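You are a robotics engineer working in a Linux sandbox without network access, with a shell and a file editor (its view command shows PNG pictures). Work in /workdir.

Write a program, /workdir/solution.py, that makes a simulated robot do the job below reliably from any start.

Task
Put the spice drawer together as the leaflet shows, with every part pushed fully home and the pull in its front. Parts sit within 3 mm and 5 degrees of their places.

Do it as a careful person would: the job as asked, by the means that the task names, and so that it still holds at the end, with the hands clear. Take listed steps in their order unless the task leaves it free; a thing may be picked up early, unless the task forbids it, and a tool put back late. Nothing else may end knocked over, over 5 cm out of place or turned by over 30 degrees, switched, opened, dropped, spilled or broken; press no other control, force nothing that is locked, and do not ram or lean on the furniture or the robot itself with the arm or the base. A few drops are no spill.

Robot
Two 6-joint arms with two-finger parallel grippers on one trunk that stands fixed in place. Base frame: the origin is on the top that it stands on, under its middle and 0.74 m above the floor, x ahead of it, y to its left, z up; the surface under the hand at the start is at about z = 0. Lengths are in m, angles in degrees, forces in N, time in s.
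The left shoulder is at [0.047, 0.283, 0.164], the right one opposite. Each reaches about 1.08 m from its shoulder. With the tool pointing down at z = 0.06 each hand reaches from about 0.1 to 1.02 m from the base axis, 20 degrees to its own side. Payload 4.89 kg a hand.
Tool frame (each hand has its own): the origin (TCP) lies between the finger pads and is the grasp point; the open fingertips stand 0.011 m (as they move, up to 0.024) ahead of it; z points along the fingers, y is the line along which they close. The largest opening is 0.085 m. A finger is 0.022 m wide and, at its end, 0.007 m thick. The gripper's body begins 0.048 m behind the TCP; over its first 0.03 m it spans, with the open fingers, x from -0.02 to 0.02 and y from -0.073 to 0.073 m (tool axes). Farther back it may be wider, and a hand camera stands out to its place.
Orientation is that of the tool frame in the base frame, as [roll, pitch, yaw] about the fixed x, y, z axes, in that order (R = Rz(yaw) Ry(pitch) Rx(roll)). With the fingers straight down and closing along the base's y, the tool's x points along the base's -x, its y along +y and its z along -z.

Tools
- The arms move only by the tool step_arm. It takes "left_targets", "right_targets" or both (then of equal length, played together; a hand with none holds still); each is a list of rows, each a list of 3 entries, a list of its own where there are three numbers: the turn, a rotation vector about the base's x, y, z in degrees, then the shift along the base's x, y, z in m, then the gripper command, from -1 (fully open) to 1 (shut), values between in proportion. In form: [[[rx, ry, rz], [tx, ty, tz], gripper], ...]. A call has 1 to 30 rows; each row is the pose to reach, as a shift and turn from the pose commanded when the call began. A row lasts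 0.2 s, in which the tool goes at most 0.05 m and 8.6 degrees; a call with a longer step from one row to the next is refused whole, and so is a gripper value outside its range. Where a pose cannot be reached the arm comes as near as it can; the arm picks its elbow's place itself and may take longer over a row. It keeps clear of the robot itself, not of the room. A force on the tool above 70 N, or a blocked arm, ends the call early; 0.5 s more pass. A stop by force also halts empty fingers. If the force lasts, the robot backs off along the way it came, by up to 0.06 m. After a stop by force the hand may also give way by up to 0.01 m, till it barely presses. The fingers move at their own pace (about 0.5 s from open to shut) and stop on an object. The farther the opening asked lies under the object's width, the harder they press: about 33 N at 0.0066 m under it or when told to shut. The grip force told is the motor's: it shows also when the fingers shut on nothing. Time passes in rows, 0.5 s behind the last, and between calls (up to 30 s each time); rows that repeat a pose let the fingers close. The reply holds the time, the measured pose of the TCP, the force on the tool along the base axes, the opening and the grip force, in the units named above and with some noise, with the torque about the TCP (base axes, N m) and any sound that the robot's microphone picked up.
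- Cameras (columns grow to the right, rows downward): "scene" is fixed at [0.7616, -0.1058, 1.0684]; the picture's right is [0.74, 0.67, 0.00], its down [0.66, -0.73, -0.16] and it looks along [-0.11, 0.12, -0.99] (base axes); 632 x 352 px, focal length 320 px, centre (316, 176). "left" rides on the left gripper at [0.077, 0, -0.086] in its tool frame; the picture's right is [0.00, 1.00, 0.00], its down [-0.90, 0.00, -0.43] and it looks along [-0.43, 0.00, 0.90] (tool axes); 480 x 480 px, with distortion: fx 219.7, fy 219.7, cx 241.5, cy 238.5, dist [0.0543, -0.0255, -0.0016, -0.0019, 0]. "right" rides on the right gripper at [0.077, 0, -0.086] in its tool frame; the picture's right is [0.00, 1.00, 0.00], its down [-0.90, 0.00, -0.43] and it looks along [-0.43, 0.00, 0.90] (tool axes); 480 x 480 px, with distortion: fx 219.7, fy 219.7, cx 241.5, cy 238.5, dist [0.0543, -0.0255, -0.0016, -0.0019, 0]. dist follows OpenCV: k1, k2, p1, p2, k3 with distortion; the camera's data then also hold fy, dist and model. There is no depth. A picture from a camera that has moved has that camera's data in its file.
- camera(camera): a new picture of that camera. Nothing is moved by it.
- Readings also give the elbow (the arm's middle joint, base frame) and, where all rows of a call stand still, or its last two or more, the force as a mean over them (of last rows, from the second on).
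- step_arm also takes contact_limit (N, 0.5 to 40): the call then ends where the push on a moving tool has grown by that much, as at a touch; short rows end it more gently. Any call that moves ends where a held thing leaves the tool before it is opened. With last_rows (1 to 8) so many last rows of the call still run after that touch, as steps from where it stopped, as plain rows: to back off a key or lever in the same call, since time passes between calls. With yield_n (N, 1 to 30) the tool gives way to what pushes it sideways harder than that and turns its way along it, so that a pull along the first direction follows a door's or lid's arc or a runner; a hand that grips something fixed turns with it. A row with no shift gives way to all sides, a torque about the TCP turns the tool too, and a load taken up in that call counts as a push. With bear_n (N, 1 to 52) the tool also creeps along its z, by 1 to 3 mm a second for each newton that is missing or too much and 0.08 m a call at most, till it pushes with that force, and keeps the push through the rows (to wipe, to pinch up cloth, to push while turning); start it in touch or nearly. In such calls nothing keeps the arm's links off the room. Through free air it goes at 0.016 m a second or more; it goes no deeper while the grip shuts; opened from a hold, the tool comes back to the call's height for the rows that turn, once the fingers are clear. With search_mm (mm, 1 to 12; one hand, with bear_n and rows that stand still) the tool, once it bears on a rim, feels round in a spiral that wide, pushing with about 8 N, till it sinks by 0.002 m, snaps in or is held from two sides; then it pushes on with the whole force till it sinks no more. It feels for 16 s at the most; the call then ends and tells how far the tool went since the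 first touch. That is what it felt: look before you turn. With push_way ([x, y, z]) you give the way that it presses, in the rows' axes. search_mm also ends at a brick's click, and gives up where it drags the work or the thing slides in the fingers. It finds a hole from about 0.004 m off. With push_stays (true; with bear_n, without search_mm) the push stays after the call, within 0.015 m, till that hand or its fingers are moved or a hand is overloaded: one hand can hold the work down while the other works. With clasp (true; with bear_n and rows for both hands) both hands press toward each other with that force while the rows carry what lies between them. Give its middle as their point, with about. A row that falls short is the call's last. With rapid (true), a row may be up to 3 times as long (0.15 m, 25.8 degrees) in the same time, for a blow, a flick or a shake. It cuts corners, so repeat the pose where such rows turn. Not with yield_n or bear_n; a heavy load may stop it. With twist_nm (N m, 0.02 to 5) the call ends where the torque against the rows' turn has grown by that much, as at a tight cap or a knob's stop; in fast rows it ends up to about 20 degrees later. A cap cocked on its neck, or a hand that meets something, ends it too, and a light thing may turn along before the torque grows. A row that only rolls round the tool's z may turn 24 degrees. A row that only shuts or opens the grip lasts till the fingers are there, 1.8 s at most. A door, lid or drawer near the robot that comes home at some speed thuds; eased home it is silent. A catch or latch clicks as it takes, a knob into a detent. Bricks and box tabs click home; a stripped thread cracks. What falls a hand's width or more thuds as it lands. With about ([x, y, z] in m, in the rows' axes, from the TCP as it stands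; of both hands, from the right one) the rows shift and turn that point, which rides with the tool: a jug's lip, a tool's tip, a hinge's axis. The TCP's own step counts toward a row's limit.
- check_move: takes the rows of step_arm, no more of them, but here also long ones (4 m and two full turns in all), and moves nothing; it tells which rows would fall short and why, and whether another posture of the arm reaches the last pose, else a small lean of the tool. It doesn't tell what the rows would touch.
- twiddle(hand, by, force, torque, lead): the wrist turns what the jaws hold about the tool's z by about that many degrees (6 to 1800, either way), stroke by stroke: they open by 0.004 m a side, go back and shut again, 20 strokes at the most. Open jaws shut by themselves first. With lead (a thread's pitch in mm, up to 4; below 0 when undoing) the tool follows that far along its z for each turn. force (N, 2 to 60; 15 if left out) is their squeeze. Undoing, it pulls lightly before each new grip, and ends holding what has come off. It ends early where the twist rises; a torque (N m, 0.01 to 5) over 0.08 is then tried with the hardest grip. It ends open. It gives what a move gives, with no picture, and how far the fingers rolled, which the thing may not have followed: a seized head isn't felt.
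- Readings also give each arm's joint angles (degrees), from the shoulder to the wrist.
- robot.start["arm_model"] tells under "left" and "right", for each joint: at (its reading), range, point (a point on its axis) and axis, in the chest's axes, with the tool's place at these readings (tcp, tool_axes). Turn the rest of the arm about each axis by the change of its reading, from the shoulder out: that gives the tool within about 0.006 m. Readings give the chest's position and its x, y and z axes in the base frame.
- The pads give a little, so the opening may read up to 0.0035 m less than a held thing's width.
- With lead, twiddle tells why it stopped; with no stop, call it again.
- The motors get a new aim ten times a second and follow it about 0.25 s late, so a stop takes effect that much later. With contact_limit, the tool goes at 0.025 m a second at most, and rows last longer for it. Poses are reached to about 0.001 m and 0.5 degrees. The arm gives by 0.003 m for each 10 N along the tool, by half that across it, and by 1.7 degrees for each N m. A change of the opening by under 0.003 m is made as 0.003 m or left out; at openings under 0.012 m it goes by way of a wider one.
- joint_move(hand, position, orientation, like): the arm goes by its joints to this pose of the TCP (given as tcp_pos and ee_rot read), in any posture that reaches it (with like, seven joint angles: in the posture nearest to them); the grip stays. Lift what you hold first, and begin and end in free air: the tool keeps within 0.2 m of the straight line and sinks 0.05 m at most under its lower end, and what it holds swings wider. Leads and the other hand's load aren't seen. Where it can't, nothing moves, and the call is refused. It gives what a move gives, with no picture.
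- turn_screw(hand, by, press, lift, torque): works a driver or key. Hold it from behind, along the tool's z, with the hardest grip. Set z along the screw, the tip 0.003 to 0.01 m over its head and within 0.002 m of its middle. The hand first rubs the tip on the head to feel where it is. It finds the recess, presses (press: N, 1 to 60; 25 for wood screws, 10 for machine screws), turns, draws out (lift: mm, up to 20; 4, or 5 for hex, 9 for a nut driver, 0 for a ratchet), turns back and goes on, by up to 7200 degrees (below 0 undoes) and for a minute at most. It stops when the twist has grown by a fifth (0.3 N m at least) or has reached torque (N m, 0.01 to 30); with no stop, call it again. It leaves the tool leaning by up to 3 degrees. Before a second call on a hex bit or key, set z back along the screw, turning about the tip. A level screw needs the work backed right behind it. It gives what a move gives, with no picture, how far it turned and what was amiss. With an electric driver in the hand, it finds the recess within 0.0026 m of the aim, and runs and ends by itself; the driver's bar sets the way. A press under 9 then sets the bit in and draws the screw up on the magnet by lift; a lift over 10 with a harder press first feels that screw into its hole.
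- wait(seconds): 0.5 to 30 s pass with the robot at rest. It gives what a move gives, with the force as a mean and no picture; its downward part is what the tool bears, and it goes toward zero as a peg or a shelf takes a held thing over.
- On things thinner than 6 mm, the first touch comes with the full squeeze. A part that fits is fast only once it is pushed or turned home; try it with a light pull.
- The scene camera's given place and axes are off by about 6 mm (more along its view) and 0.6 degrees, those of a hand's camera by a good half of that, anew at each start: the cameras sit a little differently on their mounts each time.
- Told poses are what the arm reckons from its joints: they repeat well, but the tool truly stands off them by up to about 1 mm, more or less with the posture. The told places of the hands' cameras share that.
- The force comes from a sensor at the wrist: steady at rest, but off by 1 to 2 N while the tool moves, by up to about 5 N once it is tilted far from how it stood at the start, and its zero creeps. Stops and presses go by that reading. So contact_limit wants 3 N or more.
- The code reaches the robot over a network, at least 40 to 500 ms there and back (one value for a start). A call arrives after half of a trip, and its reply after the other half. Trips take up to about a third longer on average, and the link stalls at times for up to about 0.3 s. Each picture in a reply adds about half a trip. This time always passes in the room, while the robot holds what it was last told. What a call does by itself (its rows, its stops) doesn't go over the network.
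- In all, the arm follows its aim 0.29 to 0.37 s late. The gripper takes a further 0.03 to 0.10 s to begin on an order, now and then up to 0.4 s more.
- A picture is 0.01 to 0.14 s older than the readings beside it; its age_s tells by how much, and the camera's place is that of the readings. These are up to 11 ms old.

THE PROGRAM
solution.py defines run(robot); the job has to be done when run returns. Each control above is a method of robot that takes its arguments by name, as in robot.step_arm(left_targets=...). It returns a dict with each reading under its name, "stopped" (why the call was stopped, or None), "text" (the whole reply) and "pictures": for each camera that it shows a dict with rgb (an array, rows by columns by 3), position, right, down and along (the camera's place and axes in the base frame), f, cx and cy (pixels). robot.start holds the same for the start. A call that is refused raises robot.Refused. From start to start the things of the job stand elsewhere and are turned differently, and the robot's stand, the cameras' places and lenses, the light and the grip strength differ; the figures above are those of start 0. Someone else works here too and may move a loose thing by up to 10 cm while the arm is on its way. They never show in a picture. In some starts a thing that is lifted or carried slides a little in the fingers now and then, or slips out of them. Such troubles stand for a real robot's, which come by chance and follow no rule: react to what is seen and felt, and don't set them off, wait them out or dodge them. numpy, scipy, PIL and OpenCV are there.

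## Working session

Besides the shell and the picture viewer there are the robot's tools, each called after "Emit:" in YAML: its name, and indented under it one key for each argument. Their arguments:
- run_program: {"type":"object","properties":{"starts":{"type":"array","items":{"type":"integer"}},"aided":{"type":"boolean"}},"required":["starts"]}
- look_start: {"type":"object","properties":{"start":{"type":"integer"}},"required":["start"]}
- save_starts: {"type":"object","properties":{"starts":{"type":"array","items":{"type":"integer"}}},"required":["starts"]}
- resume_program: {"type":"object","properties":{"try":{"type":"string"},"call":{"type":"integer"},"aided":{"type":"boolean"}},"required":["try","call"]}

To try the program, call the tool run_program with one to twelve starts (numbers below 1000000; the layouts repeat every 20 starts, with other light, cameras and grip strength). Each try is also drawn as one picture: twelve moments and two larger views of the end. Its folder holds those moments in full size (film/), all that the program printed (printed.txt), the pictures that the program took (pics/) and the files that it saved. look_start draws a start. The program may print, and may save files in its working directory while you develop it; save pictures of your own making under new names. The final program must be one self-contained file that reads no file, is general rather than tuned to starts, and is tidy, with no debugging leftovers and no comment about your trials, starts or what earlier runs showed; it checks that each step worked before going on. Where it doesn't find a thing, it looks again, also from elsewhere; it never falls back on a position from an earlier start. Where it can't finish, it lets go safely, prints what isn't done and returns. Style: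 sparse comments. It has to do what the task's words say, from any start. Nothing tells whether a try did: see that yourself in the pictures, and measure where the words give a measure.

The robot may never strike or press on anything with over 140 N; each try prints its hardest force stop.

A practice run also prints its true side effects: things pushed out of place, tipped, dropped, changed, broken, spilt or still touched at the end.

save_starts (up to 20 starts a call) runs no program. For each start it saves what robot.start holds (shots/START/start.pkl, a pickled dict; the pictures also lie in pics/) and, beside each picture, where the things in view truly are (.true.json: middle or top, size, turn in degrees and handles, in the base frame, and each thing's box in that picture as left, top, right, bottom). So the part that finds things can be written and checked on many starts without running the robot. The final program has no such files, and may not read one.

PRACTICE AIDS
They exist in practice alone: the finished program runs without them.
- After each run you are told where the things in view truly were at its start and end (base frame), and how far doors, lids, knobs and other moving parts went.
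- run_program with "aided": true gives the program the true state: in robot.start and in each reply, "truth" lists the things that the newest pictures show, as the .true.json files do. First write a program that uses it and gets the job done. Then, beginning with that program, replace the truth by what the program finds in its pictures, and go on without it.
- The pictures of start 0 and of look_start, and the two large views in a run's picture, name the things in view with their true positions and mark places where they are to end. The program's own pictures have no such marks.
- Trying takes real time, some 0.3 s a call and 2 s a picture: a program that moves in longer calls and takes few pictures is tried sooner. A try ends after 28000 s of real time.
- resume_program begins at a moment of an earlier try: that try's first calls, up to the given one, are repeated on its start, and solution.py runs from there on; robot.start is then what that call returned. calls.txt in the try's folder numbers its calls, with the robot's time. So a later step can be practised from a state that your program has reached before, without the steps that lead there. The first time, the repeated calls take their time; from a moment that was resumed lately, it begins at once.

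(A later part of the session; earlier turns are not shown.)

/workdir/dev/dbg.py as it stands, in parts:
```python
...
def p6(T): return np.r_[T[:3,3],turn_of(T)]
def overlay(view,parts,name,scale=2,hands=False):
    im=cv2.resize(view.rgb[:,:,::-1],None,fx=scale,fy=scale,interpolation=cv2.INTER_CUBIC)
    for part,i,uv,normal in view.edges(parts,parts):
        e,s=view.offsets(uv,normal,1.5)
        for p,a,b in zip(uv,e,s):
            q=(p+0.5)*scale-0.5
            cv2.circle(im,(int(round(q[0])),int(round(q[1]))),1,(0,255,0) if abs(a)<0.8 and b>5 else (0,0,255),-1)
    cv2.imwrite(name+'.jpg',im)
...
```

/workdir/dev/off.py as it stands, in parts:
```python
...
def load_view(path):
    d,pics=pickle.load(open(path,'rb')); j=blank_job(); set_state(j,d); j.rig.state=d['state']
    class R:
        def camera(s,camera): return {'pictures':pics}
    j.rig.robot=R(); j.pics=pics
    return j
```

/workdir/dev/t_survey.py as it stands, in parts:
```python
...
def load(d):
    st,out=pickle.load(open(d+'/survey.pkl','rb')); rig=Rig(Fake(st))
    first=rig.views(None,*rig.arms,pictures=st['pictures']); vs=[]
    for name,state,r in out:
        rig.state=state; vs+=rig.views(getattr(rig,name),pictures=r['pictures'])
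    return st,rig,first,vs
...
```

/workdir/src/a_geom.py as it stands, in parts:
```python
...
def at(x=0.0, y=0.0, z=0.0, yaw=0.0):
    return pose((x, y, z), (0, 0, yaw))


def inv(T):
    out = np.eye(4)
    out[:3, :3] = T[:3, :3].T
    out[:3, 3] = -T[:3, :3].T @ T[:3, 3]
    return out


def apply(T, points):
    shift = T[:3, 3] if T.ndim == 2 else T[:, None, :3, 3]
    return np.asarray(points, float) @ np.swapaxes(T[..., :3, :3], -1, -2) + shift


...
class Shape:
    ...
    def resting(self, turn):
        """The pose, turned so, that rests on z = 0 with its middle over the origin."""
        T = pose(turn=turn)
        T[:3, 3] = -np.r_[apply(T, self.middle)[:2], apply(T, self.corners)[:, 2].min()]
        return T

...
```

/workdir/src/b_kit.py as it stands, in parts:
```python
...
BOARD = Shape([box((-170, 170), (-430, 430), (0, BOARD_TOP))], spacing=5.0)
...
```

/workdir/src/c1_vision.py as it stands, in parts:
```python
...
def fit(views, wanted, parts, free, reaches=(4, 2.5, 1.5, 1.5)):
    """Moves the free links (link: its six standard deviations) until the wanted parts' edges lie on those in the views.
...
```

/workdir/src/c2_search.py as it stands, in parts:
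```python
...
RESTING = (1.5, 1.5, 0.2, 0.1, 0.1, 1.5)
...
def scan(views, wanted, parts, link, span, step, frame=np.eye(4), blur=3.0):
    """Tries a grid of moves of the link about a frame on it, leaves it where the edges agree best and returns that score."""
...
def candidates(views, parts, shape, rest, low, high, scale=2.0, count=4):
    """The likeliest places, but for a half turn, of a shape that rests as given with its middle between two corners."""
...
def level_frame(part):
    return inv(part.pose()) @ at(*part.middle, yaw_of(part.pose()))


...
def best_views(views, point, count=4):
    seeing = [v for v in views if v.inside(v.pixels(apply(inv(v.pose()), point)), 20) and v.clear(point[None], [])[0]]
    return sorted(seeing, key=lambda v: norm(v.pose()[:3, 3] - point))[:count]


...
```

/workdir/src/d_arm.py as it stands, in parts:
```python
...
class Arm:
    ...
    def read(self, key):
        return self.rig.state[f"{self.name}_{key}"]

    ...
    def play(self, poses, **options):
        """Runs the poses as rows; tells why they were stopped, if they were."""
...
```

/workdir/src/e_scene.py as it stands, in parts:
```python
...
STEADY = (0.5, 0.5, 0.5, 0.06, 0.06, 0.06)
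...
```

```bash
cd /workdir && cat src/f_job.py dev/dbg.py dev/hooks.py dev/e6.py dev/off.py dev/mont.py
```

```text
# ---------------------------------------------------------------- the job

TOE_OUT = 0.3
FINGER = 7.5
NUDGES = [(0, 0), (0, 0), (0, 0.6), (0, -0.6), (-0.6, 0), (0.6, 0), (-0.6, 0.6), (0.6, -0.6), (-0.6, -0.6), (0.6, 0.6)]


class Job(Bench):
    def grasp(self, part, arm):
        """The tool's pose on the part."""
        across = -90 * arm.side
        if part.shape is SLAT:
            return hand(0, 0, fingertip(48) - 2, across)
        return {self.front: hand(0, 0, 48, across), self.back: hand(0, 0, 40, across), self.long: hand(0, 0, 32, -90),
                self.short: hand(0, 20 * arm.side, 32, across), self.pull: hand(11, 0, fingertip(26) - 7)}.get(part, hand(-43, 0, 42))

    def choose_arm(self, part):
        """The arm that takes the part most easily; a part that is alike both ways round may be taken as turned."""
        options = []
        for arm, half in product(self.arms, (0, 180) if part.shape in (SLAT, LONG, SHORT) else (0,)):
            place = part.T @ at(yaw=half)
            T = place @ self.grasp(part, arm)
            aside = arm.side * apply(inv(self.board.T), part.middle)[1]
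            options.append((10 * max(arm.strain(T, self.easel), 8) + 0.3 * (abs(arm.twist(T)) - aside), arm, place))
        _, arm, part.T = min(options, key=lambda option: option[0])
        return arm

    def pick(self, part):
        arm = self.choose_arm(part)
        grasp = self.grasp(part, arm)
        self.park(arm.other)
        arm.set_opening(part.thickness + 24)
        arm.travel(at(z=55) @ part.T @ grasp, rest=3)
        self.look_at_loose(arm, part)
        if not part.known:
            raise Trouble(f"the {part.name} is no longer where it was")
        T = inv(arm.error) @ part.T @ grasp
        arm.go(at(z=45) @ T)
        if arm.go(T, pace=5, rest=1, contact_limit=6):
            raise Trouble(f"the fingers met something beside the {part.name}")
        arm.grip(part)
        arm.shift((0, 0, 16), pace=8)

    def release(self, arm):
        part = arm.let_go()
        arm.set_opening(part.thickness + 10)
        part.attach(self.front)

    def present(self, part, place, watch):
        """Holds the part at the place while the other hand looks on, leaning in from its own side."""
        arm, helper = part.parent, part.parent.other
        self.park(helper)
        arm.travel(place @ inv(part.T), rest=0)
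        if helper.width > 3:
            helper.set_opening(0)
        x, y, aside, z, lean = watch
        helper.travel(self.front.T @ hand(x, y + aside * helper.side, z, 0, -lean * helper.side), rest=3)
        self.look_at_drawer()

    def line_up(self, part, goal, keys, slack):
        """Of the aims that the arm can take, the one that brings the part's key points nearest to their goal."""
        arm = part.parent
        near, steps, options = snap(inv(arm.error) @ goal @ inv(part.T)), grid((1, 1, 1)), []
        for turn in steps:
            T = from_angles(near[:3, 3], angles_of(near) + 0.5 * turn)
            off = inv(goal) @ arm.error @ T @ part.T
            miss = apply(off, keys) - keys + (steps @ goal[:3, :3])[:, None]
            cost = ((miss / slack) ** 2).sum(2).mean(1) + (norm(turn_of(off)) / 1.2) ** 2
            options.append((cost.min(), pose(steps[cost.argmin()]) @ T))
        return min(options, key=lambda option: option[0])[1]

    def across(self, x, z):
        """The frame midway between like points of the two sides."""
        a, b = (apply(self.sides[s].pose(), (x, 0, z)) for s in (1, -1))
        return at(*(a + b) / 2, np.degrees(np.arctan2(*(a - b)[1::-1])) - 90)

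    def lower(self, part, goal, keys, slack, rims, watch):
        """Slides the part down to its goal, feeling at each rim (a height above the goal) whether it has caught."""
        arm = part.parent
        self.present(part, goal() @ at(z=rims[0] + 15), watch)
        rim = rims[0]
        for nudge in NUDGES:
            line = self.line_up(part, goal() @ at(*nudge), np.array(keys), np.array(slack))
            line[2, 3] = (inv(arm.error) @ goal() @ inv(part.T))[2, 3]
            arm.go(at(z=rim + 2) @ line, pace=4, rest=3)
            force, torque = arm.force, arm.torque
            for z in [r - 3 for r in rims if r <= rim] + [3]:
                rim = min(r for r in rims if r > z)
                stopped = arm.go(at(z=z) @ line, pace=4, rest=3, contact_limit=5)
                if stopped or (arm.force - force)[2] > 2.2 or norm((arm.torque - torque)[:2]) > 0.12:
                    break
            else:
                arm.go(at(z=-2) @ line, pace=2, rest=1)
                arm.go(line)
                self.release(arm)
                arm.shift((0, 0, 60), pace=20, rest=2)
                return self.confirm(part, (3, 3, 6, 0, 0, 0))
            arm.go(at(z=rim + 5) @ line, pace=8, rest=2)
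            self.look_at_drawer()
        raise Trouble(f"the {part.name} does not go in")

    def confirm(self, part, span):
        self.look_at_drawer(part, span)
        off = inv(part.home) @ part.T
        if norm(apply(off, part.shape.middle) - part.shape.middle) > 2.8 or norm(turn_of(off)) > 3:
            raise Trouble(f"the {part.name} is not home")

    def fit_side(self, part):
        s = np.sign(part.home[1, 3])
        self.lower(part, lambda: self.front.T @ part.home @ at(-0.4, 0, 0, -s * TOE_OUT), [(0, 0, 5.4)], (0.5, 0.3, 9), [52.6],
                   (36, s * SIDE_Y, 72, 108, 40))

    def square_sides(self):
        """The sides swivel in their dovetails; sets them to stand just wide enough for the slats and the back."""
        for _ in range(4):
            off = {s: -s * yaw_of(side.T) - TOE_OUT for s, side in self.sides.items()}
            if max(map(abs, off.values())) < 0.45 and -0.4 < sum(off.values()) < 0.6:
                return
            s = max(off, key=lambda s: abs(off[s]))
            arm = self.arms[s < 0]
            self.park(arm.other)
            arm.set_opening(26)
            T = self.front.T @ self.sides[s].home @ at(yaw=-s * TOE_OUT) @ hand(-125, 0, 56)
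            arm.travel(at(z=40) @ T)
            arm.go(inv(arm.error) @ T, pace=5, contact_limit=6)
            arm.set_opening(0)
            arm.set_opening(26)
            arm.shift((0, 0, 70), pace=20)
            self.sides[s].T = self.sides[s].home @ at(yaw=-s * TOE_OUT)
            arm.other.set_opening(0)
            arm.other.travel(self.front.T @ hand(15, -s * 75, 130, 0, s * 30), rest=3)
            self.look_at_drawer()

    def fit_slat(self, part):
        arm = part.parent
        corners = np.array([(SLAT_WIDTH / 2, y, 3) for y in (56, -56)])
        mouth = lambda: self.across(SIDE_END, SLAT_Z)
        self.present(part, mouth() @ at(-36, 0, 10), (-110, 0, 101, 100, 35))
        nudges = iter([(0, 0), (0, 0), (0, 0.8), (0, -0.8), (0.8, 0), (-0.8, 0)])
        for _ in range(9):
            depth = apply(inv(mouth()) @ part.pose(), corners)[:, 0].min()
            if depth > 20:
                self.release(arm)
                return self.push_slat(arm, part)
            if depth < 2.5:
                nudge = next(nudges, (0, 0))
            for aim in (-4, 7) if depth < 2.5 else (28,):
                goal = mouth() @ at(aim - SLAT_WIDTH / 2, *nudge)
                arm.go(self.line_up(part, goal, corners, np.array((3, 0.5, 0.5))), pace=3, rest=2, contact_limit=6)
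            self.look_at_drawer()
        raise Trouble(f"the {part.name} does not go into the grooves")

    def push_slat(self, arm, part):
        """Pushes a slat that lies in the grooves on with the shut fingers, until it takes the drawer along a little."""
        for _ in range(3):
            finger = lambda x, z: inv(arm.error) @ self.front.T @ hand(x - SLAT_WIDTH / 2 - FINGER, 0, fingertip(0) + z, -90 * arm.side)
            start, end = part.T[0, 3] - 6, part.home[0, 3] + 2.5
            arm.go(at(z=16) @ arm.aim, finger(start, 20), pace=20)
            arm.set_opening(0)
            if not arm.go(finger(start, 3.5), pace=5, contact_limit=5):
                arm.go(finger(end, 3.5), pace=5, rest=1, contact_limit=8)
            arm.go(arm.aim @ at(y=5 * arm.side), finger(min(end - 6, -90), 90), pace=20, rest=2)
            part.T = part.home
            self.look_at_drawer(part, (21, 0, 0, 0, 0, 0))
            if part.T[0, 3] > part.home[0, 3] - 1:
                return
        raise Trouble(f"the {part.name} is not home")

    def fit_back(self, part):
        self.lower(part, lambda: self.across(BACK_DADO, 0), [(0, 55, 0), (0, -55, 0)], (0.3, 0.6, 9), [52], (-45, 0, 101, 110, 35))

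    def fit_long(self, part):
        def goal():
            a, b = apply(self.back.pose(), (1, 0, FLOOR_Z)), apply(self.front.T, (-5.1, 0, FLOOR_Z))
            T = at(*(a + b) / 2, np.degrees(np.arctan2(*(a - b)[1::-1])) - 90)
            return T @ at(y=np.clip((inv(T) @ self.across(CROSS_DADO, FLOOR_Z))[1, 3], -0.4, 0.4))
        self.lower(part, goal, [(0, 75, 0), (0, -75, 0)], (0.3, 0.5, 9), [47, 40.6], (-5, 0, 80, 115, 40))

    def fit_short(self, part):
        def goal():
            T = self.across(CROSS_DADO, FLOOR_Z)
            return T @ at(*np.clip(0.6 * (inv(T) @ self.long.pose())[:2, 3], -0.5, 0.5))
        self.lower(part, goal, [(0, 54, 0), (0, -54, 0)], (0.3, 0.3, 9), [41, 18], (35, 0, 101, 110, 35))

    def install(self, part):
        if part.shape is SLAT or part is self.back:
            self.square_sides()
        self.pick(part)
        fitting = {SLAT: self.fit_slat, BACK: self.fit_back, LONG: self.fit_long, SHORT: self.fit_short, PULL: self.fit_pull}
        fitting.get(part.shape, self.fit_side)(part)

import pickle, traceback, os
np.set_printoptions(precision=2,suppress=True,linewidth=200)
def p6(T): return np.r_[T[:3,3],turn_of(T)]
def overlay(view,parts,name,scale=2,hands=False):
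    im=cv2.resize(view.rgb[:,:,::-1],None,fx=scale,fy=scale,interpolation=cv2.INTER_CUBIC)
    for part,i,uv,normal in view.edges(parts,parts):
        e,s=view.offsets(uv,normal,1.5)
        for p,a,b in zip(uv,e,s):
            q=(p+0.5)*scale-0.5
            cv2.circle(im,(int(round(q[0])),int(round(q[1]))),1,(0,255,0) if abs(a)<0.8 and b>5 else (0,0,255),-1)
    cv2.imwrite(name+'.jpg',im)
def job_state(j):
    return dict(arms=[(a.told_mount,a.mount.T,a.command,a.aim,a.error,a.foot,getattr(a.held,'name',None)) for a in j.arms],
        parts=[(p.T,p.known,getattr(p.parent,'name',None)) for p in j.parts],board=j.board.T,leaflet=j.leaflet.T,
        extra={k:v for k,v in vars(j).items() if k in ('site','stands')},state={k:v for k,v in j.rig.state.items() if k not in('pictures','truth')})
def set_state(j,d):
    by={x.name:x for x in j.parts+j.arms}
    for a,m in zip(j.arms,d['arms']):
        a.told_mount,a.mount.T,a.command,a.aim,a.error,a.foot=m[:6]; a.held=by.get(m[6])
    for p,(T,k,par) in zip(j.parts,d['parts']): p.T,p.known,p.parent=T,k,by.get(par)
    j.board.T,j.leaflet.T=d['board'],d['leaflet']; j.easel=cKDTree(apply(j.leaflet.T,EASEL)); vars(j).update(d['extra'])
class Fake:
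    def __init__(s,start): s.start=start
def blank_job():
    return Job(Fake(pickle.load(open('/workdir/shots/0/start.pkl','rb'))))
def extra(rig): return [l[:150] for l in rig.state['text'].split('\n') if not l.startswith(('left_','right_','chest','clock')) and 'joints allow' not in l]

LOG=open('log.txt','w'); CALLS=[0]; JOB=[None]; NV=[0]
def log(*a,show=False):
    j=JOB[0]; line='%4d %5.0f '%(CALLS[0],j.rig.state['clock'] if j else 0)+' '.join(map(str,a))
    LOG.write(line+'\n'); LOG.flush()
    if show: print(line)
class Counting:
    def __init__(s,r): s.r=r; s.start=r.start; s.Refused=r.Refused; s.shots={}
    def __getattr__(s,k):
        f=getattr(s.r,k)
        def g(**kw):
            CALLS[0]+=1; out=f(**kw)
            if k=='camera': s.shots[kw['camera']]=out['pictures'][kw['camera']]
            return out
        return g
def hook(cls,name):
    def deco(f):
        old=getattr(cls,name); setattr(cls,name,lambda self,*a,**k:f(old,self,*a,**k))
    return deco
@hook(Arm,'play')
def _(old,a,poses,**o):
    try: return old(a,poses,**o)
    finally:
        j=JOB[0]; s=''
        if a.held and j: s=' part '+str(p6(inv(j.front.T@a.held.home)@a.held.pose()))
        log('  ',a.name[0],len(poses),o or '','at',a.pose[:3,3],'lag',a.pose[:3,3]-a.aim[:3,3],'F',a.force,'M',a.torque,'w %.1f'%a.width,s,*extra(a.rig))
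@hook(Rig,'views')
def _(old,rig,*c,**k):
    vs=old(rig,*c,**k); j=JOB[0]
    if j and j.easel is not None:
        NV[0]+=1
        pickle.dump((job_state(j),{v.arm.name if v.arm else 'scene':rig.robot.shots.get(v.arm.name if v.arm else 'scene') for v in vs}),open('v%03d.pkl'%NV[0],'wb'))
    return vs
@hook(Bench,'refine')
def _(old,j,views,wanted,*a,**k):
    met=old(j,views,wanted,*a,**k)
    for v in views: overlay(v,j.known,'v%03d_%s'%(NV[0],v.arm.name))
    log('look',NV[0],' | '.join('%s %.2f/%d'%(p.name,*q) for p,q in met.items()))
    for p in wanted:
        log('      ',p.name,p6(inv(j.board.T)@p.T) if p.parent is None else p6(inv(p.home)@p.T) if p.parent is j.front else ('in hand',p6(p.T@j.grasp(p,p.parent))))
    return met
_search=search
def search(views,part,*a,**k):
    r=_search(views,part,*a,**k); log('search',part.name,'%.2f'%r,p6(inv(JOB[0].board.T)@part.T)); return r
_init=Trouble.__init__
def _t(self,*a): _init(self,*a); log('TROUBLE',*a,show=True)
Trouble.__init__=_t
def save(j,name):
    pickle.dump(job_state(j),open(name+'.pkl','wb')); log('SAVED',name)
@hook(Job,'install')
def _(old,j,part):
    save(j,'s%03d'%CALLS[0]); log('INSTALL',part.name); old(j,part)
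def make_job(robot,resume=None):
    robot=Counting(robot)
    if resume:
        j=blank_job(); set_state(j,pickle.load(open(resume,'rb'))); j.rig.robot=robot; j.rig.state=robot.start
        CALLS[0]=int(resume[-7:-4])
    else: j=Job(robot)
    JOB[0]=j; return j

def fit_pull(j,part):
    arm=part.parent
    j.present(part,j.front.T@at(40,0,HOLE_Z),(125,0,75,85,40))
    save(j,'s%03d'%CALLS[0])
    keys=np.array([(-19.,0,0)])
    for d in (-2,1,3,5,8,12):
        arm.go(j.line_up(part,j.front.T@at(28-d,0,HOLE_Z),keys,np.array((3,.3,.3))),pace=2,rest=3)
    j.look_at_drawer()
Job.fit_pull=fit_pull
def run(robot):
    j=make_job(robot,RESUME)
    if not RESUME: j.survey(); log('board',p6(j.board.T),'leaflet',p6(j.leaflet.T),[p6(inv(a.told_mount)@a.mount.T) for a in j.arms])
    for p in j.parts[1:]:
        if p.parent is not j.front: j.install(p)
RESUME=None
import glob,pickle,json,time,sys
for f in sorted(glob.glob('/workdir/src/*.py')): exec(compile(open(f).read(),f,'exec'))
exec(open('/workdir/dev/dbg.py').read())
def start_of(n): return pickle.load(open(f'/workdir/shots/{n}/start.pkl','rb'))
def truth_of(n):
    out={}
    for f in glob.glob(f'/workdir/shots/{n}/pics/*.true.json'):
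        for t in json.load(open(f))['things']: out[t['name']]=t
    return out
def load_view(path):
    d,pics=pickle.load(open(path,'rb')); j=blank_job(); set_state(j,d); j.rig.state=d['state']
    class R:
        def camera(s,camera): return {'pictures':pics}
    j.rig.robot=R(); j.pics=pics
    return j
import sys,cv2,numpy as np
# mont.py out cols scale x0,y0,x1,y1|- files...
out,cols,sc,crop=sys.argv[1],int(sys.argv[2]),float(sys.argv[3]),sys.argv[4]
ims=[]
for f in sys.argv[5:]:
    im=cv2.imread(f)
    if crop!='-':
        x0,y0,x1,y1=map(int,crop.split(',')); im=im[y0:y1,x0:x1]
    im=cv2.resize(im,None,fx=sc,fy=sc,interpolation=cv2.INTER_CUBIC)
    cv2.putText(im,f.split('/')[-1][:-4],(3,14),0,0.5,(0,255,255),1)
    ims.append(im)
h=max(i.shape[0] for i in ims); w=max(i.shape[1] for i in ims)
W=np.zeros((h*-(-len(ims)//cols),w*cols,3),np.uint8)
for k,i in enumerate(ims): W[h*(k//cols):h*(k//cols)+i.shape[0],w*(k%cols):w*(k%cols)+i.shape[1]]=i
cv2.imwrite(out,W)
```

```bash
cd /workdir && cut -c1-260 runs/013_start2/log.txt | head -40; ls runs/013_start2 | tr '\n' ' '
```

```text
   1     3    r 7  at [ 519.5 -220.1  479.6] lag [-0.5 -0.1 -0.4] F [-0.4 -0.1  0.9] M [ 0.01 -0.06 -0.01] w 85.3 
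   2     7    l 17  at [552.2 242.1 175.3] lag [0.2 0.1 0.3] F [ 0.  -0.6  0.3] M [ 0.09  0.01 -0.01] w 85.3 
   4    12    l 17  at [542.4 242.1 174.6] lag [ 0.4  0.1 -0.4] F [-0.1 -0.3 -0.3] M [0.06 0.   0.  ] w 85.3 
   6    14    l 10  at [561.4  62.  150. ] lag [-0.6  0.   0. ] F [0.5 0.8 0.6] M [-0.05  0.06 -0.09] w 85.3 
   8    19    l 17  at [552.2 121.8 175. ] lag [ 0.2 -0.2  0. ] F [-0.8 -0.7 -0.3] M [ 0.1  -0.12  0.  ] w 85.3 
  10    22    l 14  at [519.5 219.8 479.4] lag [-0.5 -0.2 -0.6] F [ 0.2 -0.1  0. ] M [ 0.01  0.02 -0.01] w 85.3 
  11    26    r 17  at [ 551.7 -257.8  175.1] lag [-0.3  0.2  0.1] F [-0.5 -0.4  0.9] M [ 0.04 -0.09 -0.01] w 85.3 
  13    31    r 17  at [ 542.2 -258.   174.6] lag [ 0.2  0.  -0.4] F [0.3 0.1 0.7] M [0.   0.04 0.  ] w 85.3 
  15    34    r 10  at [561.7 -78.2 149.9] lag [-0.3 -0.2 -0.1] F [ 1.1  0.2 -2.4] M [0.2  0.19 0.11] w 85.3 
  17    38    r 17  at [ 552.  -138.   175.5] lag [0.  0.  0.5] F [-0.3  0.1 -0.2] M [-0.01 -0.04 -0.01] w 85.3 
  18    38 search right side 0.76 [-111.96 -160.02    8.96   -0.04   -0.08  179.97]
  18    38 search left side 0.56 [-112.16  159.36    8.82    0.1     0.07  179.94]
  18    38 search long divider 0.86 [-49.75 300.21   9.05  -0.04  -0.09 179.98]
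  18    38 search front 0.90 [64.36  0.22  8.94  0.05 -0.04 -0.01]
  18    38 search back 0.88 [-109.93  290.02    9.21    0.03   -0.     -0.03]
  18    38 search first slat 0.86 [ -10.16 -300.21   17.85    0.04   -0.01   -2.12]
  18    38 search second slat 0.79 [ -95.21 -300.22   17.7     0.04   -0.04    2.9 ]
  18    38 search third slat 0.79 [  75.57 -300.38   17.72   -0.03    0.02 -177.98]
  18    38 search short divider 0.89 [ 10.2  289.66   9.13  -0.05  -0.04 180.  ]
  18    38 search pull 0.74 [ 99.13 255.22  22.32   0.06  -0.03   0.63]
  18    38 board [550.37  -5.85   0.07  -0.06   0.04   0.13] leaflet [201.92 -21.92   0.     0.     0.     0.  ] [array([ 2.15,  1.96, -2.53,  0.03,  0.2 , -0.34]), array([ 0.3 ,  2.27,  1.03,  0.  ,  0.24, -0.34])]
  18    38 SAVED s018
  18    38 INSTALL right side
  19    49    r 1  at [ 552.  -138.   175.4] lag [0.  0.  0.4] F [-0.3 -0.1  0. ] M [ 0.01 -0.05 -0.01] w 34.4 
  20    53    r 18  at [ 481.8 -166.3  105.8] lag [-0.2 -0.3 -0.2] F [ 0.3 -0.1  0. ] M [0.01 0.05 0.  ] w 34.4 
  21    53 look 9 right side 0.78/203
  21    53        right side [-119.18 -159.75    9.01   -0.04   -0.15  179.95]
  22    55    r 1  at [ 473.  -162.6   96.2] lag [0.  0.4 0.2] F [-0.1 -0.1  0.5] M [ 0.02 -0.02 -0.01] w 34.4 
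  23    57    r 10 {'contact_limit': 6} at [ 473.  -162.9   50.4] lag [ 0.   0.1 -0.6] F [ 0.2 -0.3  1. ] M [ 0.04  0.02 -0.01] w 34.4 
  24    58    r 1  at [ 473.  -163.3   50.5] lag [ 0.  -0.3 -0.5] F [ 0.5 -3.2  1.1] M [-0.01  0.1   0.01] w 10.0 
  25    60    r 2  at [ 473.  -163.6   66.9] lag [ 0.  -0.6 -0.1] F [ 0.7  0.  -0.7] M [-0.01  0.13  0.  ] w 10.0  part [-178.37 -216.95   16.69    0.08   -0.41  179.97]
  26    66    r 28  at [566.1  51.5 117.7] lag [ 0.1 -0.5 -0.3] F [ 0.1 -0.8  0.2] M [ 0.12 -0.02  0.01] w 10.0  part [ 0.52 -3.03 66.44 -0.53  0.19  0.07]
  27    67    l 1  at [519.5 219.8 479.2] lag [-0.5 -0.2 -0.8] F [ 0.3  0.2 -0.3] M [-0.03  0.03 -0.01] w 0.0 
  28    71    l 16  at [650.2 123.1 117.2] lag [0.2 0.1 0.2] F [0.3 1.1 0.8] M [-0.05  0.01 -0.06] w 0.0 
  30    71 look 10 front 0.97/325 | right side 0.52/233
  30    71        front [64.13 -0.22  8.97  0.03 -0.04  0.05]
  30    71        right side ('in hand', array([-0.7 , -1.04, -1.39,  0.2 ,  0.3 , -0.08]))
  31    74    r 7  at [565.7  52.3 104. ] lag [-0.3  0.3  0. ] F [-0.4 -0.1 -0.2] M [ 0.02 -0.08  0.02] w 10.0  part [-0.85  0.48 53.9   0.11  0.47  0.09]
  32    76    r 5 {'contact_limit': 5} at [565.8  52.6  98.7] lag [-0.2  0.6 -0.3] F [ 0.  -0.5  0. ] M [ 0.06 -0.02  0.  ] w 10.0  part [-0.75  0.78 48.6   0.11  0.47  0.09]
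  33    80    r 15 {'contact_limit': 5} at [566.1  52.5  53. ] lag [0.1 0.5 0. ] F [ 0.   0.2 -0.7] M [-0.01 -0.04  0.  ] w 10.0  part [-0.5   0.68  2.9   0.11  0.47  0.09]
calls.txt film film.png log.txt pics printed.txt s018.pkl s039.pkl s068.pkl solution.py v001.pkl v002.pkl v003.pkl v004.pkl v005.pkl v006.pkl v007.pkl v008.pkl v009.pkl v009_right.jpg v010.pkl v010_left.jpg v010_right.jpg v011.pkl v011_left.jpg v011_right.jpg v012.pkl v012_left.jpg v013.pkl v013_left.jpg v013_right.jpg v014.pkl v014_left.jpg v014_right.jpg v015.pkl v015_left.jpg v015_right.jpg v016.pkl v016_right.jpg v017.pkl v017_left.jpg v017_right.jpg v018.pkl v018_left.jpg v018_right.jpg 
```

```bash
cd /workdir && cut -c1-260 runs/013_start2/log.txt | tail -62
```

```text
  41    90    l 1  at [650.2 123.3 117.2] lag [0.2 0.3 0.2] F [0.2 1.4 1. ] M [-0.07  0.02 -0.07] w 34.0 
  42    97    l 30  at [481.3 153.1 105.9] lag [ 0.3  0.1 -0.1] F [-0.4  0.  -0.1] M [ 0.01 -0.07  0.  ] w 34.0 
  43    98    l 1  at [481.2 153.1 106. ] lag [0.2 0.1 0. ] F [-0.5 -0.2  0.3] M [ 0.03 -0.08  0.01] w 34.0 
  44    98 look 12 left side 0.69/137
  44    98        left side [-126.08  159.51    8.77   -0.06   -0.11 -179.99]
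  45    99    l 1  at [467.  155.3  95.6] lag [0.  0.3 0.6] F [ 0.3 -0.2 -0.5] M [0.04 0.05 0.  ] w 34.0 
  46   102    l 10 {'contact_limit': 6} at [467.1 155.3  50.3] lag [0.1 0.3 0.3] F [ 0.  -0.1  0.2] M [0.01 0.01 0.02] w 34.0 
  47   103    l 1  at [467.1 155.3  50.2] lag [0.1 0.3 0.2] F [ 0.4 -0.3 -0.1] M [0.05 0.05 0.  ] w 10.0 
  48   104    l 2  at [466.7 155.2  66.3] lag [-0.3  0.2  0.3] F [-0.3 -0.2 -1.5] M [ 0.04 -0.02 -0.02] w 10.0  part [-185.92  216.61   16.16   -0.22   -0.02 -179.93]
  49   111    l 28  at [566.3 -64.2 118.8] lag [ 0.3 -0.2 -0.2] F [-0.4 -0.2 -0.3] M [ 0.05 -0.09  0.02] w 10.0  part [-0.23 -1.9  68.12 -0.27  0.27  0.27]
  50   112    r 1  at [ 520.  -220.1  480. ] lag [ 0.  -0.1  0. ] F [ 0.3 -0.1  0.6] M [0.01 0.05 0.  ] w 0.0 
  51   116    r 15  at [ 650.8 -135.5  116.8] lag [-0.2 -0.5 -0.2] F [ 2.   0.2 -3. ] M [0.32 0.3  0.23] w 0.0 
  53   116 look 13 front 0.99/271 | right side 0.75/468 | left side 0.71/210
  53   116        front [63.96  0.28  8.96  0.05 -0.03  0.05]
  53   116        right side [-0.38 -0.35 -0.02 -0.02 -0.03 -0.04]
  53   116        left side ('in hand', array([ 4.24, -0.04, -0.43, -0.18, -0.17, -0.18]))
  54   118    l 7  at [570.4 -61.6 105.6] lag [0.4 0.4 0.6] F [-0.7 -0.6 -0.5] M [ 0.08 -0.11  0.  ] w 10.0  part [-0.28  0.83 55.74 -0.06 -0.07  0.01]
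  55   120    l 5 {'contact_limit': 5} at [570.2 -61.7  99.8] lag [ 0.2  0.3 -0.2] F [-0.2 -0.4 -0.3] M [ 0.08 -0.06  0.01] w 10.0  part [-0.48  0.73 49.94 -0.06 -0.07  0.01]
  56   124    l 15 {'contact_limit': 5} at [570.6 -62.   52.9] lag [ 0.6  0.  -0.1] F [ 0.2 -0.5 -0.2] M [0.09 0.01 0.01] w 10.0  part [-0.08  0.39  3.04 -0.06 -0.07  0.01]
  57   126    l 9  at [569.8 -61.8 108.2] lag [-0.2  0.2  0.2] F [ 0.1 -0.7 -1.2] M [ 0.09  0.   -0.01] w 10.0  part [-0.88  0.63 58.34 -0.06 -0.07  0.01]
  59   126 look 14 front 0.98/252 | right side 0.71/496 | left side 0.74/218
  59   126        front [64.01  0.21  8.97  0.04 -0.02  0.05]
  59   126        right side [-0.32 -0.44 -0.02 -0.01 -0.03 -0.04]
  59   126        left side ('in hand', array([ 4.28, -0.11, -0.63, -0.28, -0.31, -0.17]))
  60   129    l 4  at [570.2 -62.9 104.8] lag [ 0.2  0.1 -0.2] F [-0.5  0.3 -0.8] M [-0.02 -0.09  0.01] w 10.0  part [-0.14 -0.   55.01  0.04 -0.23  0.52]
  61   130    l 5 {'contact_limit': 5} at [570.2 -62.6 100.1] lag [0.2 0.4 0.1] F [ 0.   0.3 -0.7] M [-0.02 -0.01  0.01] w 10.0  part [-0.13  0.3  50.31  0.04 -0.23  0.52]
  62   134    l 15 {'contact_limit': 5} at [570.2 -62.9  53. ] lag [0.2 0.1 0. ] F [ 0.3 -0.3 -0.9] M [0.02 0.01 0.  ] w 10.0  part [-0.12 -0.04  3.21  0.04 -0.23  0.52]
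  63   136    l 4  at [570.3 -62.6  50. ] lag [0.3 0.4 2. ] F [-1.1  0.   3.9] M [ 0.13 -0.07  0.  ] w 10.0  part [-0.02  0.26  0.21  0.04 -0.23  0.52]
  64   136    l 1  at [570.3 -62.6  50. ] lag [0.3 0.4 0. ] F [ 0.1 -0.7  0.1] M [ 0.12  0.   -0.02] w 10.0  part [-0.02  0.26  0.21  0.04 -0.23  0.52]
  65   138    l 1  at [570.3 -62.6  50. ] lag [0.3 0.4 0. ] F [ 0.1 -0.5 -0.3] M [0.09 0.   0.  ] w 20.0 
  66   139    l 5  at [570.2 -62.8 110.1] lag [0.2 0.2 0.1] F [ 0.  -0.6 -0.6] M [ 0.1   0.   -0.01] w 20.0 
  68   139 look 15 front 0.94/363 | right side 0.76/671 | left side 0.92/343
  68   139        front [64.01  0.23  8.96  0.02 -0.04 -0.03]
  68   139        right side [-0.2  -0.36 -0.03  0.05 -0.04  0.03]
  68   139        left side [ 0.03 -0.36 -0.03  0.   -0.04  0.66]
  68   139 SAVED s068
  68   139 INSTALL first slat
  69   143    l 13  at [520.3 220.  479.8] lag [ 0.3  0.  -0.2] F [-0.1 -1.2 -0.8] M [ 0.17 -0.02  0.  ] w 20.0 
  70   145    r 1  at [ 650.8 -135.5  116.8] lag [-0.2 -0.5 -0.2] F [ 2.1  0.1 -3.2] M [0.36 0.31 0.24] w 72.1 
  71   150    r 20  at [ 540.5 -306.4   92.2] lag [-0.5 -0.4  0.2] F [ 0.7 -0.2  0.8] M [0.02 0.09 0.01] w 72.1 
  72   150 look 16 first slat 0.99/135
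  72   150        first slat [  -9.9  -300.33   17.81   -0.04    0.03  177.93]
  73   151    r 1  at [ 538.8 -305.6   80.5] lag [-0.2 -0.6 -0.5] F [-0.1 -0.1  0.9] M [ 0.02 -0.03  0.02] w 72.1 
  74   153    r 10 {'contact_limit': 6} at [ 539.2 -305.6   35.9] lag [ 0.2 -0.6 -0.1] F [ 0.2 -0.6 -0.2] M [0.08 0.02 0.01] w 72.1 
  75   155    r 1  at [ 539.2 -305.6   36.1] lag [ 0.2 -0.6  0.1] F [ 0.1 -0.4  0.2] M [0.07 0.01 0.01] w 48.0 
  76   156    r 2  at [ 539.  -305.6   51.7] lag [ 0.  -0.6 -0.3] F [ 0.   0.3 -0.7] M [-0.04  0.   -0.02] w 48.0  part [ -40.78 -300.56   19.39   -0.13    0.06  177.96]
  77   163    r 30  at [402.6  -7.2  41.6] lag [-0.4 -0.2 -0.4] F [ 0.1 -0.2 -0.1] M [0.03 0.01 0.  ] w 48.0  part [-176.1    -2.83    8.74    0.03   -0.03    0.16]
  78   164    l 1  at [520.3 220.1 479.9] lag [ 0.3  0.1 -0.1] F [ 0.  -0.6 -0.6] M [0.09 0.   0.  ] w 0.0 
  79   168    l 15  at [503.8  95.  108.9] lag [-0.2  0.  -0.1] F [0.3 1.2 0.2] M [-0.13  0.05 -0.08] w 0.0 
  81   168 look 17 front 0.94/52 | right side 0.94/185 | left side 0.74/466 | first slat 0.78/209
  81   168        front [64.6   0.1   8.95  0.   -0.02 -0.02]
  81   168        right side [ 0.01  0.    0.02 -0.21 -0.01  0.22]
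  81   168        left side [-0.39 -0.57 -0.02 -0.18  0.01  0.66]
  81   168        first slat ('in hand', array([ 1.04, -0.63,  1.24, -0.02,  1.  ,  0.22]))
  82   171    r 7 {'contact_limit': 6} at [412.5  -4.3  34.2] lag [ 0.5 -0.3  0.2] F [-0.4  0.1 -0.2] M [-0.02 -0.06  0.  ] w 48.0  part [-169.64   -1.8     0.37    0.07   -0.08   -0.04]
  83   173    r 6 {'contact_limit': 6} at [422.8  -4.5  34.1] lag [-0.2 -0.5  0.1] F [ 0.  -0.1 -0.3] M [ 0.    0.04 -0.01] w 48.0  part [-159.34   -2.02    0.24    0.07   -0.08   -0.04]
  85   173 look 18 front 0.19/75 | right side 0.72/189 | left side 0.69/403 | first slat 0.79/164
  85   173        front [59.83 -0.36  8.95  0.01 -0.05 -0.45]
  85   173        right side [-0.    0.97  0.   -0.16 -0.02  0.79]
  85   173        left side [ 0.1  -0.9  -0.   -0.1   0.01  0.35]
  85   173        first slat ('in hand', array([ 0.46, -0.94,  1.53, -0.01, -0.83,  0.2 ]))
  85   173 TROUBLE the drawer is not as it was
```

```bash
cd /workdir && python3 dev/mont.py /tmp/m.png 2 0.75 - runs/013_start2/v017_left.jpg runs/013_start2/v017_right.jpg runs/013_start2/v018_left.jpg runs/013_start2/v018_right.jpg
```

```text
(no output)
```

View /tmp/m.png

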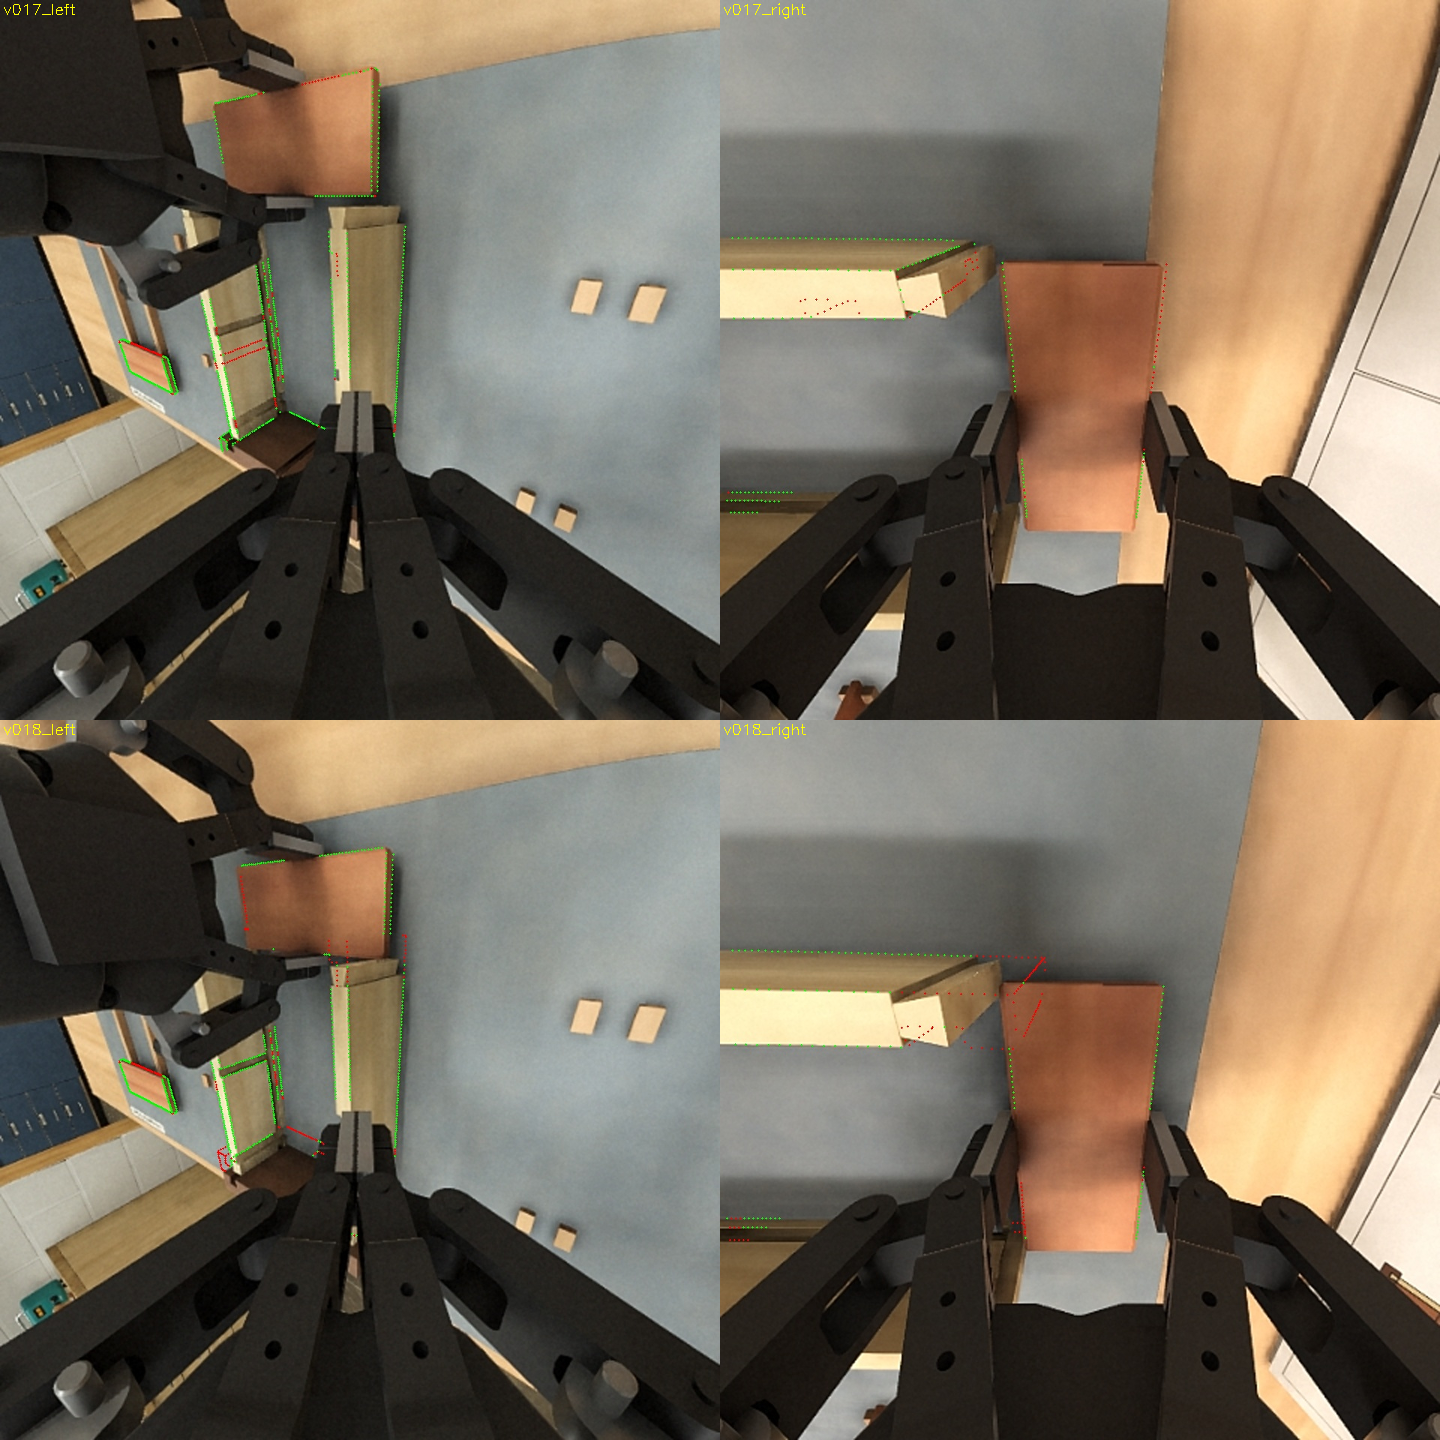

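```bash
cd /workdir && cat > dev/t_flip.py <<'E'
exec(open('/workdir/dev/off.py').read())
run=sys.argv[1]
def survey_views(run,n=8):
    j=load_view(f'{run}/v009.pkl'); views=[]
    for k in range(1,n+1):
        d,pics=pickle.load(open(f'{run}/v{k:03d}.pkl','rb')); j.rig.state=d['state']
        a=[a for a in j.arms if a.name in pics][0]
        views+=j.rig.views(a,pictures=pics)
    return j,views
j,views=survey_views(run)
free={v.tools[v.arm]:STEADY for v in views}
print(fit(views,[j.board],[j.board],free,(2.5,1.5,1.5)).values())
for s in (1,-1):
    p=j.sides[s]
    for nm,T in (('true',at(54,160*s,9)),('flip',at(-112,-160*s,9,180))):
        p.T=j.board.T@T
        near=best_views(views,p.middle)
        sc=scan(near,[p],[p],p,(3,3,0,0,0,2),(3,2),level_frame(p))
        print(p.name,nm,'%.2f'%sc,fit(near,[p],[p],{p:p.play(RESTING)},(3,2,1.5)).values(),p6(inv(j.board.T)@p.T))
        if s==1:
            for k,v in enumerate(near): overlay(v,[p],f'/tmp/o_{nm}{k}')
    corners = apply(j.board.T, BOARD.corners)[:, :2]
    rest=at(z=9)@p.shape.resting((0,0,0))
    for c in candidates(views,[],p.shape,rest,corners.min(0),corners.max(0)): print(p6(inv(j.board.T)@c))
E
python3 dev/t_flip.py runs/013_start2; python3 dev/mont.py /tmp/m.png 2 0.7 - /tmp/o_true[0-3].jpg
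```

```text
dict_values([(np.float64(0.9811715481171548), 1434)])
right side true 0.72 dict_values([(np.float64(0.7338282078472959), 943)]) [ 54.12 159.35   8.91  -0.11  -0.04  -0.05]
right side flip 0.70 dict_values([(np.float64(0.7797397769516728), 1076)]) [-112.02 -160.09    9.12    0.02   -0.07  179.98]
[-28.63 159.67   0.06   0.06  -0.04  -0.13]
[ -29.38 -160.33   -0.25   -0.07   -0.09  178.98]
[ -17.38 -160.36   -0.24   -0.07   -0.09  178.98]
[ -41.38 -160.3    -0.26   -0.07   -0.09  178.98]
left side true 0.79 dict_values([(np.float64(0.9255605381165919), 1115)]) [  54.19 -160.15    9.04    0.03    0.07    0.  ]
left side flip 0.59 dict_values([(np.float64(0.6401766004415012), 906)]) [-112.16  159.59    8.97    0.03    0.17  179.93]
[ -29.38 -160.33   -0.25    0.06   -0.04   -0.13]
[-28.63 159.67   0.06   0.06  -0.04  -0.13]
[ -17.38 -160.36   -0.24    0.06   -0.04   -0.13]
[ -41.38 -160.3    -0.26   -0.07   -0.09  178.98]
```

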